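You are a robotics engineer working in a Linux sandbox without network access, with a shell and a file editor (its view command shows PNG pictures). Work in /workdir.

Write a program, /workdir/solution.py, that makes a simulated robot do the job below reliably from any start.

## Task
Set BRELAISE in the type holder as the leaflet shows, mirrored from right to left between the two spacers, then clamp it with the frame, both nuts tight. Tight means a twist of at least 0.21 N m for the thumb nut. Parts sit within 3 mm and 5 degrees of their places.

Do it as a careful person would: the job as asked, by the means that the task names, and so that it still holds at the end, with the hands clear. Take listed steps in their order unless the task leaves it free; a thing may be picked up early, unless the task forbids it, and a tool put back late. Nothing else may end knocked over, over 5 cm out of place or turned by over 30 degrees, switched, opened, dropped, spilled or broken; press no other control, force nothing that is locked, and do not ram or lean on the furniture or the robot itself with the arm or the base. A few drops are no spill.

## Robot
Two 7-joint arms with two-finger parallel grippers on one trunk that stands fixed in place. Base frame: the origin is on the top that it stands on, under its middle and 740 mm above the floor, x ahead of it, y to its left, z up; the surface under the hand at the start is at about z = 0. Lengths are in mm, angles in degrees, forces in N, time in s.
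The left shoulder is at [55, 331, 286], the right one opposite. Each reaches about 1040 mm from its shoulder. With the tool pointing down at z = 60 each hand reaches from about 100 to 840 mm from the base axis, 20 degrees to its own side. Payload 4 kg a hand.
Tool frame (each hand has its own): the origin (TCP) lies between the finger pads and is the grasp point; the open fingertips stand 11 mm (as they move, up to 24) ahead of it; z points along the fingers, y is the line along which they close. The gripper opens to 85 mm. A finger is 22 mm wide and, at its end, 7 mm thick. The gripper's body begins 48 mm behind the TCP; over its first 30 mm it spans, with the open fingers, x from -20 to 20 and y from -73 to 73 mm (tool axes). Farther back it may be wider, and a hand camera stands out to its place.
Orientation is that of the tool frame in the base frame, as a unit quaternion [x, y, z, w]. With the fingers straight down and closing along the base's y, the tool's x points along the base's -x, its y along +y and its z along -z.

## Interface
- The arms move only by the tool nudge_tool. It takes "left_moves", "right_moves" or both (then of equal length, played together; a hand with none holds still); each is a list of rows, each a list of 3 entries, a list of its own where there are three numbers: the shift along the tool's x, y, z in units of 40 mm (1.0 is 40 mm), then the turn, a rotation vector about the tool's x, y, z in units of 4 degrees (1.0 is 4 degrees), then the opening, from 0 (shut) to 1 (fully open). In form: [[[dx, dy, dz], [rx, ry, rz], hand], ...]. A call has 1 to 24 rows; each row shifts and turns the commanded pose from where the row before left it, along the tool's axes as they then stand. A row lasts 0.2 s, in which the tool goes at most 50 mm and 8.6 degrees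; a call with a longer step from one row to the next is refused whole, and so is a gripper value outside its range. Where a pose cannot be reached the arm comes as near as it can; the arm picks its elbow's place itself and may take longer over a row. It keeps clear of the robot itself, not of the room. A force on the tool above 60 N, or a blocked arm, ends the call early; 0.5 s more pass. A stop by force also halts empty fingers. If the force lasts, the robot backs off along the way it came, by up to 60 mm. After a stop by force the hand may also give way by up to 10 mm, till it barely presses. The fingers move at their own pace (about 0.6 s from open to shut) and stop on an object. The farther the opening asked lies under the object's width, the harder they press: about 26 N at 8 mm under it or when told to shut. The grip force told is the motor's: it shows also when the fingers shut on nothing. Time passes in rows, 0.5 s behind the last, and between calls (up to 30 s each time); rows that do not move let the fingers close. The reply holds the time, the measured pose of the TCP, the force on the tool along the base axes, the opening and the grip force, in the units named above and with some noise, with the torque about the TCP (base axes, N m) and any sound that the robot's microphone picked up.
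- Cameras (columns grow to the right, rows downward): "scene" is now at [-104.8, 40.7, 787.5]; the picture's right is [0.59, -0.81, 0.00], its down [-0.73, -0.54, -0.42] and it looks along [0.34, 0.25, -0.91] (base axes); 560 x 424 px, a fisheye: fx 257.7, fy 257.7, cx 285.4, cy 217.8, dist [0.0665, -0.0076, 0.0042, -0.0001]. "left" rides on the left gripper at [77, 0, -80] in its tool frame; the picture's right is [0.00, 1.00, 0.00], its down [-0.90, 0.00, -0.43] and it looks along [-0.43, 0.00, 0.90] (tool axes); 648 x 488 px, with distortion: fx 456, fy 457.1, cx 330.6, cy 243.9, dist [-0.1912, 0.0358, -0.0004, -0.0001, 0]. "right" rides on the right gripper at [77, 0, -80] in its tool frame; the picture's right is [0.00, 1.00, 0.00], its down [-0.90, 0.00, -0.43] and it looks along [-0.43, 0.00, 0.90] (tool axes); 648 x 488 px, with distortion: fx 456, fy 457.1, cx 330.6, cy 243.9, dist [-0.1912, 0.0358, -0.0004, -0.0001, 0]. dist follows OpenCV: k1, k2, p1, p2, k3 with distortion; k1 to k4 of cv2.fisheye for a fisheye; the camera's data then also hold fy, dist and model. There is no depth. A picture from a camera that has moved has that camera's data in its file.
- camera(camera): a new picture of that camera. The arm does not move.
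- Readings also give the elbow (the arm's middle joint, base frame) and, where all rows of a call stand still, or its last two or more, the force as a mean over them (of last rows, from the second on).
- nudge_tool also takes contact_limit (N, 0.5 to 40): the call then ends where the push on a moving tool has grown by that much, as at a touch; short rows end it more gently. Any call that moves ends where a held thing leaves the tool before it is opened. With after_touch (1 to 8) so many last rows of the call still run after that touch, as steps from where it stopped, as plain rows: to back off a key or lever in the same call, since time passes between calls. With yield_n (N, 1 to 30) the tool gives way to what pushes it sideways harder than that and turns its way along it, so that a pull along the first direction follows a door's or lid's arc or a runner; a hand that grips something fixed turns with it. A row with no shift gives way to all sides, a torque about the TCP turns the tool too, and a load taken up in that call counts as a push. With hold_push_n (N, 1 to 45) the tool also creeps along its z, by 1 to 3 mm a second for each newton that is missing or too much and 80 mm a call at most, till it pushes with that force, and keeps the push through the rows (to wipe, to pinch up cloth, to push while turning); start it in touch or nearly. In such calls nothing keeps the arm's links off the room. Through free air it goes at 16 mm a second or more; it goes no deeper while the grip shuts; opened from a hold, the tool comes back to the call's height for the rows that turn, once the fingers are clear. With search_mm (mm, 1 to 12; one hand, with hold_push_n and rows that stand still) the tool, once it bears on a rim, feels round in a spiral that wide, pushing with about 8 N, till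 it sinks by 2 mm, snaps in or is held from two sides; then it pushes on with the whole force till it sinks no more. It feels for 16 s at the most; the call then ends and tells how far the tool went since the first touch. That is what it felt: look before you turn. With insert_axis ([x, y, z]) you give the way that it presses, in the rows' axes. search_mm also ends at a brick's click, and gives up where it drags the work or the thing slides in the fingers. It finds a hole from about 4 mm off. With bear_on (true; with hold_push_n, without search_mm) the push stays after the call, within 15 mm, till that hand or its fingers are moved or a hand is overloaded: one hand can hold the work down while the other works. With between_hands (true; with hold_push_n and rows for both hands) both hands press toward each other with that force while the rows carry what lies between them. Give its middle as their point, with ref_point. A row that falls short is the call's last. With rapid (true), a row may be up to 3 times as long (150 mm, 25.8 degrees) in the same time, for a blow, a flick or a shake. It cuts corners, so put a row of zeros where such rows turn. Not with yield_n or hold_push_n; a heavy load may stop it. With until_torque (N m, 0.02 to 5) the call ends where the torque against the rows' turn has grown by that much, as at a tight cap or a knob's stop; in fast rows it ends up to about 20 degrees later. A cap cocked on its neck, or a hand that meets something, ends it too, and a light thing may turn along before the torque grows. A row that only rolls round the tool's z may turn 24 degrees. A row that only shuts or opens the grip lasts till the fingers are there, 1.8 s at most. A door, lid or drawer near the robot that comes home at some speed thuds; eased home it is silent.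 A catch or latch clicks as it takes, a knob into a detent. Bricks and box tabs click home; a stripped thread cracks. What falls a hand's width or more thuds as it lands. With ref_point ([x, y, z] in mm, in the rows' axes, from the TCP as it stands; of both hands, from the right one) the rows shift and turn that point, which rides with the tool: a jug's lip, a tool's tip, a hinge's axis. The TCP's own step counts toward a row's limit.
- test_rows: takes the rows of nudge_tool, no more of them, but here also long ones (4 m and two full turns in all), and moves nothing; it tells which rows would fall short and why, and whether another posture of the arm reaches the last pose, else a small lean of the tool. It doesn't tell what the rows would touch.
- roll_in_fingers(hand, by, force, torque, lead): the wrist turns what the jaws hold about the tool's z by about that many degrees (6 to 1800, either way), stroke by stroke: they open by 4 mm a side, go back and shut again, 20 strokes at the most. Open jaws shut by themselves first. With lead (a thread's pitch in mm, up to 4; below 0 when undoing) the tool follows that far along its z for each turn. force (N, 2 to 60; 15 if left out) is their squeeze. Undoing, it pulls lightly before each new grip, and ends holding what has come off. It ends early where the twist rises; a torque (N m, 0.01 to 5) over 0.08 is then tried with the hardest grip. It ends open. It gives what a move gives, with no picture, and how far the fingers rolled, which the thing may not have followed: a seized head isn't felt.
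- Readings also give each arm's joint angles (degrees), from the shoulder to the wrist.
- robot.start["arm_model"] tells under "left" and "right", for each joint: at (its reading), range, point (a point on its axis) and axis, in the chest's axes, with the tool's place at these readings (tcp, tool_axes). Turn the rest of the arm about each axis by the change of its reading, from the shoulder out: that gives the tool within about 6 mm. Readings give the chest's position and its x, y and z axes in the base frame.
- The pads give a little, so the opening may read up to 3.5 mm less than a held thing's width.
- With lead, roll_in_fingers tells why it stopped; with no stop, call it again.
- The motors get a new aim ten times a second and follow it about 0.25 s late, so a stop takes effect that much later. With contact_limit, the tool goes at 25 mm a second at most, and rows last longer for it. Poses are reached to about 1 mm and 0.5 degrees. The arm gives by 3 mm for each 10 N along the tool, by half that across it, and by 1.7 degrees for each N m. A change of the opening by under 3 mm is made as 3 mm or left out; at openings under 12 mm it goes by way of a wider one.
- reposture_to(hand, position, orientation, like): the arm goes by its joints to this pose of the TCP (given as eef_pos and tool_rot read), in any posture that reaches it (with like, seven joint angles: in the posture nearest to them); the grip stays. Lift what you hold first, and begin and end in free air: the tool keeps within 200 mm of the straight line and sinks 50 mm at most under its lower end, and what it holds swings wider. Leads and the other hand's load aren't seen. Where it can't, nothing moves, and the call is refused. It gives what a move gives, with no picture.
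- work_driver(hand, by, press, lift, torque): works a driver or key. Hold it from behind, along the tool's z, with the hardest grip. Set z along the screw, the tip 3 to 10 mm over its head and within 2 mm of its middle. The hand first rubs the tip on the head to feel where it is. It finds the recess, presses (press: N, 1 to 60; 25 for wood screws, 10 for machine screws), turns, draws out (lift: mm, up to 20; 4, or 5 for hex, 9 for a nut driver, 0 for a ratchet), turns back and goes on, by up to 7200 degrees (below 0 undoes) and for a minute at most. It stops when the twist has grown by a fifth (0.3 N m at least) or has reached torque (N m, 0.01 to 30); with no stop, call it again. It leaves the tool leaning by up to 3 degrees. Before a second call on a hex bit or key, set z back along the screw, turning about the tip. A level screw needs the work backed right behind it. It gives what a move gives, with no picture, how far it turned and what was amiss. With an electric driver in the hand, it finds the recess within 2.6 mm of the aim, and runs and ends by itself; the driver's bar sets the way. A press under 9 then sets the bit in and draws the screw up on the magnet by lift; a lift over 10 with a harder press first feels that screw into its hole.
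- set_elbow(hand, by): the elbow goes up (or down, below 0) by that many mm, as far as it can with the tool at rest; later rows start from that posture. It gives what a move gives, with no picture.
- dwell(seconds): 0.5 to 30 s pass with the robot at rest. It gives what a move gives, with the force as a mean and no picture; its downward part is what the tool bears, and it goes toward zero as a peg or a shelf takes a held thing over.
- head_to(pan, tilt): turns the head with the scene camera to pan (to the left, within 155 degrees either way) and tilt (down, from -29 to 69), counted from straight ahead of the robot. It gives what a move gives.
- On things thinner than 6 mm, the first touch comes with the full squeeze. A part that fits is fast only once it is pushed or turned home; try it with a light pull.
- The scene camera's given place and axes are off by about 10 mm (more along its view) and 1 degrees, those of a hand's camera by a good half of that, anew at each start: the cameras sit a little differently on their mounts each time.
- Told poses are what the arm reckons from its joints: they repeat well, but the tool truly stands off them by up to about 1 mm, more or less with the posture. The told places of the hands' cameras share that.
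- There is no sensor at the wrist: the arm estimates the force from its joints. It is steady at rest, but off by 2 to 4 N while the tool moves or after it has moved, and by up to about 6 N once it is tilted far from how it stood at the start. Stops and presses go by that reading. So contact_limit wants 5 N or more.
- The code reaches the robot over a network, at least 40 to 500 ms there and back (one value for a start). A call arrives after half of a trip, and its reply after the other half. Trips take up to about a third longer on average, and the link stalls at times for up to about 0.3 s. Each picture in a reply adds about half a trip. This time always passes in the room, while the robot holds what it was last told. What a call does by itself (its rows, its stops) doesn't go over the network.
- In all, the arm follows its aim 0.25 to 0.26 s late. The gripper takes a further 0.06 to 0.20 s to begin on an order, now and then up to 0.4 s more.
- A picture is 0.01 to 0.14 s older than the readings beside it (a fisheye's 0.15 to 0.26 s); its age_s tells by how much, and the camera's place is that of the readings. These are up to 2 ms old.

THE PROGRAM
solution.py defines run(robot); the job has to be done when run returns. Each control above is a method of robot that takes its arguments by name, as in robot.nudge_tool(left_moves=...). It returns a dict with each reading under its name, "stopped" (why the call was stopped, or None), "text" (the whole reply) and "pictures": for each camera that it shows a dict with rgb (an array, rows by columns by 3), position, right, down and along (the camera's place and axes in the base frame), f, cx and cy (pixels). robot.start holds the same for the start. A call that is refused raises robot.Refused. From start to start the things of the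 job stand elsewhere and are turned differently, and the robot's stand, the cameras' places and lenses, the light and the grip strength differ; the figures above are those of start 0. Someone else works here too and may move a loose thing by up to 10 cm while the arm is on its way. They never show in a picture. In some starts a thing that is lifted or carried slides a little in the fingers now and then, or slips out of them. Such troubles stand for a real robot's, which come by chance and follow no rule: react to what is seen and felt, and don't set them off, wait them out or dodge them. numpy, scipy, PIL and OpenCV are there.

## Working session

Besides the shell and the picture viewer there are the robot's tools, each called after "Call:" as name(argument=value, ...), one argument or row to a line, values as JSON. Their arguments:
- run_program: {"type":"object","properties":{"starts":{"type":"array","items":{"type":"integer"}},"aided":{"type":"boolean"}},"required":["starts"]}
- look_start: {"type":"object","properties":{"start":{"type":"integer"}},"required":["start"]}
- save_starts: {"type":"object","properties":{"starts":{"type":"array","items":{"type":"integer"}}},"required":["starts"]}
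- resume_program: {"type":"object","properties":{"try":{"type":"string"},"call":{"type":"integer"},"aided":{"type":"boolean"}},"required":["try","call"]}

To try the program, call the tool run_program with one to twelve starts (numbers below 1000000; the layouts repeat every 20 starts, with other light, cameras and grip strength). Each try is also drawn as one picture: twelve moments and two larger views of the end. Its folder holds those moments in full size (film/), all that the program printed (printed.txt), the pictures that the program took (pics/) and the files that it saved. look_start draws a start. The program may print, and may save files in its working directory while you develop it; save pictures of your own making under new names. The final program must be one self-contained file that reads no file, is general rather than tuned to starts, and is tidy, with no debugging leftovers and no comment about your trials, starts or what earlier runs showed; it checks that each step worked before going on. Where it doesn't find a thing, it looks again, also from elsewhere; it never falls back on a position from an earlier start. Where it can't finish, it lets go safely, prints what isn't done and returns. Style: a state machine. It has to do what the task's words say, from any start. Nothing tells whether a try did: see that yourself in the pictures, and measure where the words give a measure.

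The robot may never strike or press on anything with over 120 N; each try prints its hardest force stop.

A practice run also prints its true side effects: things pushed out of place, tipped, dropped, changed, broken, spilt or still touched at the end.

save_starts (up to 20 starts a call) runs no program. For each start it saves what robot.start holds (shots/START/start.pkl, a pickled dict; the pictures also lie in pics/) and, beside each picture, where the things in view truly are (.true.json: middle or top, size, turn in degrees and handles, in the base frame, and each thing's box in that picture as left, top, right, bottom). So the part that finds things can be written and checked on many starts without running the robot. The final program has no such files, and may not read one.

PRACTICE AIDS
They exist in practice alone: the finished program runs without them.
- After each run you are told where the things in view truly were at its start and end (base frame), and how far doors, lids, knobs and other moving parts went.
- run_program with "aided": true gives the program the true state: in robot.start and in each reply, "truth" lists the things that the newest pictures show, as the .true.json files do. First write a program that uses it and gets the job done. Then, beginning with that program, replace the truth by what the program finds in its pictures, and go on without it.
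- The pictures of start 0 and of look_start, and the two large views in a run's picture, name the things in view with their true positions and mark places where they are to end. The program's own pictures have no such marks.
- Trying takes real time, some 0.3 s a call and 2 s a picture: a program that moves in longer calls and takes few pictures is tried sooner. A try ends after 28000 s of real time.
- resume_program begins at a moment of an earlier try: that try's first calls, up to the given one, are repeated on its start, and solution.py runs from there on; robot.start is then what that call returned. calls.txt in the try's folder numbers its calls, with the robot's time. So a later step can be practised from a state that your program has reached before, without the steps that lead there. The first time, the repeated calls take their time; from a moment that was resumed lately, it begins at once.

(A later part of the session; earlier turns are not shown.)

```bash
cd /workdir; ls; cd dev; ls; wc -l p*.py; cat build.sh; cat ld.py; cp -r /workdir/dev /workdir/dev_bak5
```

```text
dev
dev_bak1
dev_bak2
dev_bak3
dev_bak4
pics
runs
shots
solution.py
start0
base0.py
build.sh
dbg.py
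dbg2.py
ed.py
exp1.py
exp2.py
exp3.py
exp4.py
exp5.py
exp6.py
geofit.py
held_stats.py
idstat.py
inject.py
inject2.py
kin0.py
ld.py
lg.sh
off.py
p0_head.py
p1_geom.py
p2_arm.py
p3_cam.py
p4_things.py
p5_see.py
p6_bench.py
p7_plan.py
p8_hands.py
p9_job.py
resume.sh
scr.py
sm.sh
t4.py
t7.py
t_col.py
t_frame.py
t_frame2.py
t_frame3.py
t_id.py
t_nut.py
t_nut2.py
t_odd.py
t_plan.py
t_route.py
t_tray.py
t_tray2.py
tr.sh
twist.py
    16 p0_head.py
   113 p1_geom.py
   295 p2_arm.py
   308 p3_cam.py
   204 p4_things.py
   461 p5_see.py
   388 p6_bench.py
   352 p7_plan.py
   223 p8_hands.py
   391 p9_job.py
  2751 total
#!/bin/bash
# build.sh [dbg]
cd /workdir/dev
cat p0_head.py p1_geom.py p2_arm.py p3_cam.py p4_things.py p5_see.py p6_bench.py p7_plan.py p8_hands.py p9_job.py > /tmp/sol.py
if [ "$1" != "" ]; then cat dbg.py dbg2.py >> /tmp/sol.py; [ "$2" != "" ] && cat $2 >> /tmp/sol.py; fi
python -m py_compile /tmp/sol.py && cp /tmp/sol.py ../solution.py && wc -l ../solution.py
"""offline loader for dbg pickles"""
import sys, glob, pickle, os
import numpy as np, cv2
_src=''.join(open('/workdir/dev/'+f).read()+'\n' for f in os.environ.get('PARTS','p0_head.py p1_geom.py p2_arm.py p3_cam.py p4_things.py p5_see.py p6_bench.py p7_plan.py').split())
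exec(compile(_src,'parts','exec'))
np.set_printoptions(suppress=True,linewidth=200,precision=2)
def rundir(s):
    for pre in ('008','009','010'):
        d='/workdir/runs/%s_start%d'%(pre,s)
        if os.path.isdir(d): return d
def loadp(f):
    p=pickle.load(open(f,'rb')); p['rgb']=cv2.imdecode(p['rgb'],1); p['file']=f; p['cam']=f[:-4].split('_')[-1]; return p
def pics(d):
    if isinstance(d,int): d=rundir(d)
    return [loadp(f) for f in sorted(glob.glob(d+'/p[0-9]*.pkl'))]
def truth(ps,s=None):
    out=[]
    L=[t for p in ps for t in (p.get('truth') or [])]
    if s is not None: L+=[t for f in glob.glob('/workdir/shots/%d/pics/*.true.json'%s) for t in _tj(f)]
    for t in L:
        if not any(o['name']==t['name'] and norm(np.array(o['centre'])-t['centre'])<6 for o in out): out.append(t)
    return out
def _tj(f):
    import json
    j=json.load(open(f)); return j if isinstance(j,list) else j.get('things',[])
def mkview(p,ps=None):
    if p['cam']=='scene': return View(p,told_pose(p))
    h=p['cam']; told,mount,cal=(ps[-1] if ps else p)['extra'][h]
    c=HandCamera.__new__(HandCamera); c.told,c.mount,c.calibrated=told,mount,cal
    first=[q for q in (ps or [p]) if q['cam']==h][:2]; c.white=table_colour(first[0]['rgb'][60:300,160:480].reshape(-1,3))
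    if not cal and ps:
        c.calibrate([(q,q['reading'][h+'_gripper_width']) for q in first]); ps[-1]['extra'][h]=(told,c.mount,c.calibrated)
    r=p['reading']; T=pose(Rotation.from_quat(r[h+'_tool_rot']).as_matrix(),r[h+'_eef_pos'])
    return c.view(p,T,r[h+'_gripper_width'])
def save(f,im): cv2.imwrite(f,np.ascontiguousarray(im[...,::-1]) if im.ndim==3 else im)
def tile(ims,cols):
    h=max(i.shape[0] for i in ims); w=max(i.shape[1] for i in ims); rows=-(-len(ims)//cols)
    o=np.zeros((rows*h,cols*w,3),np.uint8)
    for k,i in enumerate(ims):
        if i.ndim==2: i=np.dstack([i]*3)
        o[k//cols*h:k//cols*h+i.shape[0],k%cols*w:k%cols*w+i.shape[1]]=i
    return o

def draw(v,things,im=None,col=(0,255,0),k=1):
    im=cv2.resize(v.rgb,None,fx=k,fy=k,interpolation=cv2.INTER_CUBIC) if im is None else im
    for t in things:
        for x,y in (v.project(apply(t.pose,seen_edges(v,t.shape,t.pose)[:,:3]))+.5)*k-.5: cv2.circle(im,(int(round(x)),int(round(y))),0 if k<2 else 1,col,-1)
    return im

class FakeLink:
    def __init__(s,reading): s.reading=reading
_ST={}
def arms_at(p,s):
    if s not in _ST: _ST[s]=pickle.load(open('/workdir/shots/%d/start.pkl'%(s%20),'rb'))
    link=FakeLink(_ST[s]); A={h:Arm(link,h) for h in ('left','right')}; A['left'].other=A['right']; A['right'].other=A['left']; link.reading=p['reading']
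    for a in A.values(): a.aim=a.pose()
    return A

def shape_of(n,w):
    for s in [*LETTERS.values(),SPACER,*UNREAD,HOLDER,FRAME,NUT,LEAFLET,TYPE_TRAY,CLAMP_TRAY,CLOTH_TRAY]:
        if s.name==n and (w is None or s.width==w): return s
def th(t): return Thing(shape_of(t[0],t[1]),*t[2:])
def state(f,s=None):
    """(picture, view, bench, held, arms) as they were just before picture f was taken in"""
    p=loadp(f) if isinstance(f,str) else f; e=p['extra']; h=p['cam']; s=int(p['file'].split('_start')[1].split('/')[0].split('_')[0]) if s is None else s
    A=arms_at(p,s)
    for n,a in A.items(): a.camera.told,a.camera.mount,a.camera.calibrated,a.camera.white=e['cams'][n]
    a=A[h]; v=a.camera.view(p,a.pose(),a.width()); v.hide_capsules(a.body()+a.other.capsules())
    B=e['bench']; b=Bench(B['table'],[th(t) for t in B['large']]); b.large={t.shape:t for t in map(th,B['large'])}; b.rough={shape_of(k,None):m for k,m in B['rough'].items()}
    b.loose=[th(t) for t in B['loose']]; b.mounted=[th(t) for t in B['mounted']]; b.row_proved=B.get('proved',len(b.mounted)>=10)
    return p,v,b,e['held'] and th(e['held']),A
def pk(run,n): return min(glob.glob('/workdir/runs/%s/p[0-9]*.pkl'%run),key=lambda f:abs(int(f.split('/p')[-1][:4])-n-.1))
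def show(run,ns,out='/tmp/a.png',k=1,cols=2,crop=None,over=True):
    ims=[]
    if os.path.exists(out): os.remove(out)
    for n in ns:
        p,v,b,held,A=state(pk(run,n)); im=draw(v,[],k=k)
        if over:
            im=draw(v,b.large.values(),im,(255,0,255),k); im=draw(v,b.loose+b.on_holder(),im,k=k)
            if held: im=draw(v,[Thing(held.shape,v.tool@held.pose)],im,(255,0,0),k)
        if crop: im=im[crop[1]*k:crop[3]*k,crop[0]*k:crop[2]*k].copy()
        cv2.putText(im,str(n),(3,14),0,.5,(255,255,0),1); ims.append(im)
    save(out,tile(ims,cols))

def true_things(p):
    out=[]
    for t in p.get('truth') or []:
        out.append(t)
    return out
class _U(pickle.Unpickler):
    def persistent_load(s,k):
        if k[0]=='shape': return shape_of(k[1],k[2])
        if k[0]=='cls': return globals().get(k[1]) or type(k[1],(),{})
        if k[0]=='link': return s.link
        return None
def job(run,n,name=None):
    """the job's snapshot nearest to call n"""
    fs=glob.glob('/workdir/runs/%s/s*_%s.st'%(run,name or '*')); f=min(fs,key=lambda f:abs(int(f.split('/')[-1][1:5])-n))
    u=_U(open(f,'rb')); u.link=FakeLink(loadp(pk(run,int(f.split('/')[-1][1:5])))['reading']); j=u.load(); j.bench.__dict__.setdefault('barren',[]); j.planner.__dict__.setdefault('daring',0); return j
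def desc(t): return '%s%g[%.0f %.0f %.0f]t%.0f y%.0f%s'%(t.shape.name,t.shape.width,*t.middle(),np.degrees(np.arccos(np.clip(t.pose[2,2],-1,1))),yaw_of(t.pose),'?'*t.guessed)
def tru(run,n,word=''):
    p=loadp(pk(run,n)); return [(q['name'][:9],q['centre'],q.get('tilt')) for q in p['truth'] if word in q['name'] and (word or q.get('tilt',0)>3)]
```

```bash
cd /workdir/dev; cat p9_job.py
```

```text
# ---------------------------------------------------------------------------------------------
# The job, as a state machine
# ---------------------------------------------------------------------------------------------

MOST_TROUBLES, MOST_STATES = 12, 260    # in any one step, before the job is given up
WIGGLES = (0.0, 0.0, 1.3, 2.2)


class State(Enum):
    SURVEY = auto()         # find the table and the large things with the head
    CHOOSE = auto()         # decide what to do next
    SEARCH = auto()         # look for the next part with a hand's camera
    STUDY = auto()          # look from several sides at what one view leaves in doubt
    STUDY_FRAME = auto()    # the same for a frame that doesn't lie flat
    APPROACH = auto()       # go above a part and look at it closely
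    GRASP = auto()
    SET_DOWN = auto()       # stand the held part on a clear spot, to take it anew
    SET_BLOCK = auto()
    LAY_FRAME = auto()
    START_NUT = auto()
    CHECK = auto()          # see that the part just let go sits in its place
    INSPECT = auto()        # go over the whole holder: before it is clamped, and after a mishap
    TIGHTEN = auto()
    RECOVER = auto()
    FINISH = auto()
    DONE = auto()


class Job:
    """Each state is a method that returns the next state. Any trouble leads to RECOVER."""

    def __init__(self, robot):
        self.robot = robot
        self.hands = Hands(robot)
        self.bench = self.planner = self.move = None
        self.trying = []                # the arm and the tool's pose that the present step aims at
        self.last_seen = None           # where the search for the next part begins
        self.suspect = None             # the point to study
        self.lost = []                  # the shapes of parts that may have fallen on the holder
        self.in_doubt = False           # whether the mounted parts may have been disturbed
        self.nuts = {}                  # for the step of each started nut: the twists that it still has to bear
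        self.trays_seen = set()
        self.troubles, self.states = Counter(), Counter()
        self.given_up = False

    def run(self, state=State.SURVEY):
        while state is not State.DONE:
            self.states[self.step] += 1
            if self.states[self.step] > MOST_STATES or self.troubles[self.step] > MOST_TROUBLES:
                self.given_up = True
            if self.given_up and state is not State.FINISH and not self.hands.holds():
                state = State.FINISH
            try:
                state = getattr(self, state.name.lower())()
            except (Trouble, self.robot.Refused) as trouble:
                print(f"{state.name}: {trouble}")
                self.troubles[self.step] += 1
                state = State.FINISH if self.given_up else State.RECOVER

    @property
    def step(self):
        return len(self.bench.mounted) if self.bench else 0

    @property
    def place(self):
        """The part of this step, at its pose on the holder."""
        return place_of(self.step)

    @property
    def goal(self):
        """The same in the base frame."""
        return Thing(self.place.shape, self.bench.holder.pose @ self.place.pose)

    def survey(self):
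        hands = self.hands
        for arm in hands.arms:
            hands.park(arm)
        for pan, tilt in ((0, 62), (25, 58), (-25, 58), (0, 48), (50, 62), (-50, 62)):
            table, things = read_scene(hands.survey(pan, tilt))
            if any(thing.shape is HOLDER for thing in things):
                self.bench = hands.bench = Bench(table, things)
                self.planner = Planner(self.bench, hands.arms)
                return State.CHOOSE
        raise Trouble("the type holder isn't to be seen")

    def choose(self):
        bench = self.bench
        self.trying = []
        if bench.holder.doubt:
            self.hands.look_at(bench.holder.middle(), 290)
            return State.CHOOSE
        strays = [part for part in bench.in_the_way() if part.shape in STEPS[self.step:] or self.step <= len(ROW)]
        if self.lost or not strays and (self.in_doubt or self.step == len(ROW) and not bench.row_proved):
            return State.INSPECT
        if any(self.nuts.values()):
            return State.TIGHTEN
        if self.step == len(STEPS):
            return State.FINISH
        parts, goal = (strays[:1], None) if strays else (self.candidates(), self.goal)
        if not parts:
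            return State.SEARCH
        for thing in bench.loose:
            if thing.guessed and min(norm(thing.middle() - part.middle()) for part in parts) < 45:
                self.suspect = thing.middle()
                return State.STUDY_FRAME if thing.shape is FRAME else State.STUDY
        for tray in bench.doubtful_beside(parts + [self.goal]):
            if tray.shape not in self.trays_seen:
                self.trays_seen.add(tray.shape)
                self.hands.look_at(tray.middle(), 330)
                return State.CHOOSE
        self.move = self.planner.best_move(parts, goal, self.hands.arm)
        if not self.move:
            bench.mistrust(parts)
            self.planner.daring += 1
            raise Trouble(f"no hand can take the {name_of(parts[0].shape)} where it lies")
        return State.APPROACH

    def candidates(self):
        """The loose parts that may be the one for this step."""
        shape = self.place.shape
        parts = [part for part in self.bench.loose if part.shape is shape]
        if not parts and shape.name in LETTERS:
            parts = [part for part in self.bench.loose if part.shape in UNREAD and not part.upright()]
        return parts

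    def search(self):
        bench = self.bench
        home = bench.large.get(TYPE_TRAY if self.place.shape in ROW else CLAMP_TRAY, bench.holder)
        near = home.middle() if self.last_seen is None else self.last_seen
        self.suspect = bench.next_hint(near)
        if self.suspect is not None:
            return State.STUDY
        point = bench.next_unseen(near)
        if point is None:
            bench.forget_seen()
            self.lost = [self.place.shape]
            raise Trouble(f"the {name_of(self.place.shape)} isn't to be seen")
        self.hands.look_at(point)
        return State.CHOOSE

    def study(self):
        self.bench.study(self.hands.look_round(self.suspect, 200), self.suspect)
        return State.CHOOSE

    def study_frame(self):
        self.bench.study_frame(self.hands.look_round(self.suspect, 280))
        return State.CHOOSE

    def approach(self):
        move, hands = self.move, self.hands
        self.last_seen, self.trying = move.part.middle(), [(move.arm, move.tool())]
        arm = hands.engage(move.arm)
        arm.opening = move.opening
        hands.go(move.tool() @ shift(z=-HOVER))
        hands.observe()
        part = self.bench.again(move.part)
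        if not part:
            self.bench.forget_seen()
            return State.CHOOSE
        move.part = part
        clearance = self.planner.clearance(arm, move.tool(), move.grasp.width, move.opening, self.planner.obstacles(part))
        return State.GRASP if clearance > -0.3 else State.CHOOSE

    def grasp(self):
        move, hands, arm = self.move, self.hands, self.hands.arm
        tool = move.tool()
        arm.move(tool @ shift(z=-32), step=14)
        if arm.line(tool, step=5, contact_limit=10):
            self.bench.mistrust([move.part])
            raise Trouble(f"the fingers met something beside the {name_of(move.part.shape)}")
        arm.grip(0)
        for _ in range(2):
            if move.mounts and move.part.shape in ROW and abs(arm.width() - FOOT) < 2:
                arm.grip(move.opening)
                arm.line(shift(z=1.5) @ arm.aim)
                arm.grip(0)
        self.bench.loose.remove(move.part)
        self.planner.daring = 0
        if not -5 < arm.width() - move.grasp.width < (3 if move.mounts else 7):
            self.bench.forget_seen()
            raise Trouble(f"the fingers missed the {name_of(move.part.shape)}")
        hands.hold(Thing(move.part.shape, centred(inv(arm.pose()) @ move.part.pose, inv(move.grasp.tool))))
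        arm.move(raised(arm.aim, move.part), step=12)
        if not move.mounts:
            return State.SET_DOWN
        return {FRAME: State.LAY_FRAME, NUT: State.START_NUT}.get(move.part.shape, State.SET_BLOCK)

    def set_down(self):
        hands, arm = self.hands, self.hands.arm
        wanted = self.step < len(STEPS) and hands.held.shape is self.place.shape
        ways = self.planner.mountings(self.goal) if wanted else []
        goal = None
        for _ in range(4):
            if not hands.holds():
                raise Trouble(f"the {name_of(hands.held.shape)} has slipped out of the fingers")
            if goal and self.bench.boxes().distance(goal.corners()).min() > 10:
                break
            part = Thing(hands.held.shape, arm.pose() @ hands.held.pose)
            grasp = Grasp(inv(hands.held.pose), arm.width(), 0)
            plan = self.planner.stage(arm, part, grasp, ways, rests_for(part))
            if not plan:
                raise Trouble(f"there is no room to set down the {name_of(part.shape)}")
            landing, goal = plan
            self.trying = [(arm, landing @ grasp.tool)]
            hands.go(raised(landing @ grasp.tool, Thing(part.shape, landing)))
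            hands.observe()
        tool = landing @ inv(hands.held.pose)
        arm.move(shift(z=14) @ tool, step=14)
        arm.line(shift(z=-3) @ tool, step=3, contact_limit=8)
        self.bench.loose.append(goal)
        self.last_seen = goal.middle()
        hands.release(12)
        hands.observe()
        return State.CHOOSE

    def set_block(self):
        """Lower the block into the channel a little to the left of its place, and slide it up to the row."""
        hands, place, row = self.hands, self.place, self.bench.mounted
        last = self.step == len(ROW) - 1
        space = (3.0 if last else 5.0) + (max(place_of(self.step - 1).pose[0, 3] - row[-1].pose[0, 3], 0) if row else 0)
        beside = shift(-space) @ place.pose
        hands.go(hands.tool_for(shift(z=CARRY_HEIGHT - CHANNEL_FLOOR) @ beside))
        hands.watch()
        hands.align(shift(z=HOLDER_TOP + 4 - CHANNEL_FLOOR) @ beside, [1.2, 0.35, 1.2, 1, 1.5, 0.7])
        self.in_doubt = True
        if last:
            hands.shift_by(x=space + 1.2)
        for wiggle in WIGGLES:
            hands.lower(9, wiggle)
            if hands.arm.lag()[2] < 2:
                break
            hands.shift_by(z=9)
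        else:
            raise Trouble(f"the {name_of(place.shape)} doesn't go into the channel")
        miss = hands.miss(place.pose)
        hands.shift_by(x=(0 if last else 2.5) - miss[0], z=1.5 - miss[2])
        hands.shift_by(z=-3)
        if np.abs(hands.miss(place.pose)[:3]).max() > 3:
            raise Trouble(f"the {name_of(place.shape)} doesn't seat")
        return self.let_go(9)

    def lay_frame(self):
        """Lower the frame onto the studs, over the heads of the blocks, and onto their shoulders."""
        hands, place = self.hands, self.place
        tolerance = [0.5, 0.35, 1.2, 0.7, 0.5, 0.2]
        heights = [STUD_TOP + 3 - HOLDER_TOP, 14, 6, 0]
        hands.go(hands.tool_for(shift(z=62) @ place.pose))
        hands.watch()
        hands.arm.move(hands.tool_for(shift(z=35) @ place.pose), step=10)
        hands.watch()
        hands.align(shift(z=heights[0]) @ place.pose, tolerance)
        self.in_doubt = True
        for high, low in zip(heights, heights[1:]):
            for wiggle in WIGGLES:
                hands.lower(hands.miss(place.pose)[2] - low + (low == 0), wiggle)
                hands.watch()
                miss = hands.miss(shift(z=low) @ place.pose)
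                if miss[2] + STUD_PLACE * np.radians(abs(miss[4])) < 2.5:
                    break
                hands.shift_by(z=high - low)
                hands.align(shift(z=high) @ place.pose, tolerance)
            else:
                raise Trouble("the frame doesn't go down")
        return self.let_go(12)

    def start_nut(self):
        """Set the nut on its stud and give it a first turn."""
        hands, arm, bench = self.hands, self.hands.arm, self.bench
        _, tool = self.planner.rolling(arm, self.goal.pose, mounting_grasps(NUT)[0], bench.boxes())
        spin = yaw_of(inv(bench.holder.pose) @ tool @ hands.held.pose)
        over = shift(z=STUD_TOP + 3 - self.place.pose[2, 3]) @ self.place.pose @ turn(Z, spin)
        hands.go(hands.tool_for(shift(z=20) @ over))
        hands.watch()
        hands.align(over, [0.5, 0.5, 1.2, 1, 1, 9])
        if gap(hands.held.pose, inv(mounting_grasps(NUT)[0].tool))[0] > 5:
            raise Trouble("the nut has slid in the fingers")
        hands.shift_by(z=-6)
        if arm.lag()[2] < 1:
            hands.shift_by(z=-4)
        hands.roll(3 * 144)
        return self.let_go(2)

    def let_go(self, spare):
        self.bench.mounted.append(self.place)
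        self.hands.release(spare)
        return State.CHECK

    def check(self):
        bench, step = self.bench, self.step - 1
        self.in_doubt = not bench.see_mounted([self.hands.observe()], step) or bool(bench.holder.doubt)
        if STEPS[step] is NUT:
            self.nuts = {**dict.fromkeys(self.nuts, 1), step: 2}
        self.last_seen = None
        bench.forget_seen()
        return State.CHOOSE

    def inspect(self):
        """Find what has fallen on the holder; with nothing in the way, see that each mounted part is in its place."""
        bench = self.bench
        views = self.hands.look_round(bench.holder.pose[:3, 3] + [0, 0, HOLDER_TOP], 250)
        unclamped = range(self.step) if self.step <= len(ROW) else [self.step - 1]
        missing = [step for step in unclamped if not bench.see_mounted(views, step)]
        lost, self.lost = set(self.lost), []
        for shape in lost & {SPACER, NUT}:
            bench.search_holder(views, shape)
        self.suspect = bench.brass_on_holder(views) if lost - {SPACER, FRAME, NUT} else None
        if self.suspect is not None:
            return State.STUDY
        if bench.holder.doubt or missing and bench.in_the_way():
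            return State.CHOOSE
        if missing:
            views = self.hands.look_round(bench.on_holder()[missing[0]].middle(), 200)
            missing = [step for step in missing if not bench.see_mounted(views, step)]
        if missing:
            self.last_seen = bench.on_holder()[missing[0]].middle()
            self.lost = [STEPS[step] for step in missing]
            self.nuts = {step: twists for step, twists in self.nuts.items() if step < missing[0]}
            bench.unmount(missing)
            bench.forget_seen()
            raise Trouble(f"the {name_of(STEPS[missing[0]])} isn't in its place")
        self.in_doubt, bench.row_proved = False, self.step >= len(ROW)
        return State.CHOOSE

    def tighten(self):
        """Turn a nut until it bears the tightening torque, and see that it then lies on the frame."""
        hands, bench = self.hands, self.bench
        step = max(step for step, twists in self.nuts.items() if twists)
        seat = bench.holder.pose @ place_of(step).pose
        arm, tool = self.planner.roller(seat, hands.arm)
        hands.engage(arm)
        arm.opening = 2 * NUT_RADIUS + 14
        hands.go(shift(z=HOVER) @ tool)
        self.in_doubt = not bench.see_mounted([hands.observe()], step)
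        if bench.holder.doubt:
            raise Trouble("the type holder isn't where it was")
        height = bench.mounted[step].pose[2, 3] - place_of(step).pose[2, 3]
        stud = bench.holder.pose @ shift(z=max(height, 0)) @ place_of(step).pose
        tool = shift(*stud[:3, 3] - seat[:3, 3]) @ tool
        arm.move(shift(z=22) @ tool, step=14)
        arm.expect(arm.line(tool, step=5, contact_limit=10))
        twisted = hands.roll(10 * 144)
        hands.release(2)
        if twisted and self.nuts[step] == 1 and height > 2.5 and not self.in_doubt:
            raise Trouble("the nut binds before it reaches the frame")
        self.nuts[step] = self.nuts[step] - 1 if twisted else 2
        return State.CHOOSE

    def recover(self):
        hands, arm = self.hands, self.hands.arm
        if not self.bench:
            return State.SURVEY
        self.planner.failed += [*self.trying, (arm, arm.aim)]
        self.trying, self.trays_seen = [], set()
        arm.follow([arm.aim] * 3)
        if hands.held and apart(arm.aim, self.bench.holder.pose) < 260:
            self.in_doubt, self.lost = True, [hands.held.shape] + [SPACER] * (hands.holds() and self.step < len(ROW))
        if hands.held and not hands.holds():
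            self.last_seen = arm.aim[:3, 3] * [1, 1, 0]
            self.bench.forget_seen()
            hands.hold(None)
        if not hands.held and arm.aim[2, 3] < 85:
            hands.release(9)
        hands.rise(arm)
        if np.abs(arm.angles() - arm.inverse(arm.aim, arm.angles())[0]).max() > 30 or not arm.inverse(arm.aim)[1]:
            hands.retreat()
        if not hands.held:
            arm.grip(FULL_OPENING, 4)
        hands.observe()
        return State.SET_DOWN if hands.held else State.CHOOSE

    def finish(self):
        hands, arm = self.hands, self.hands.arm
        for shape in STEPS[self.step:]:
            print(f"Not done: the {name_of(shape)} isn't mounted")
        for _ in filter(None, self.nuts.values()):
            print("Not done: a nut isn't tight")
        try:
            if hands.holds():
                arm.line(shift(z=-arm.aim[2, 3]) @ arm.aim, step=5, contact_limit=8)
            if hands.holds() or arm.aim[2, 3] < 85:
                hands.release(9)
            hands.park(arm)
        except (Trouble, self.robot.Refused):
            arm.line(shift(z=100) @ arm.aim)
        return State.DONE


def run(robot):
    Job(robot).run()
```

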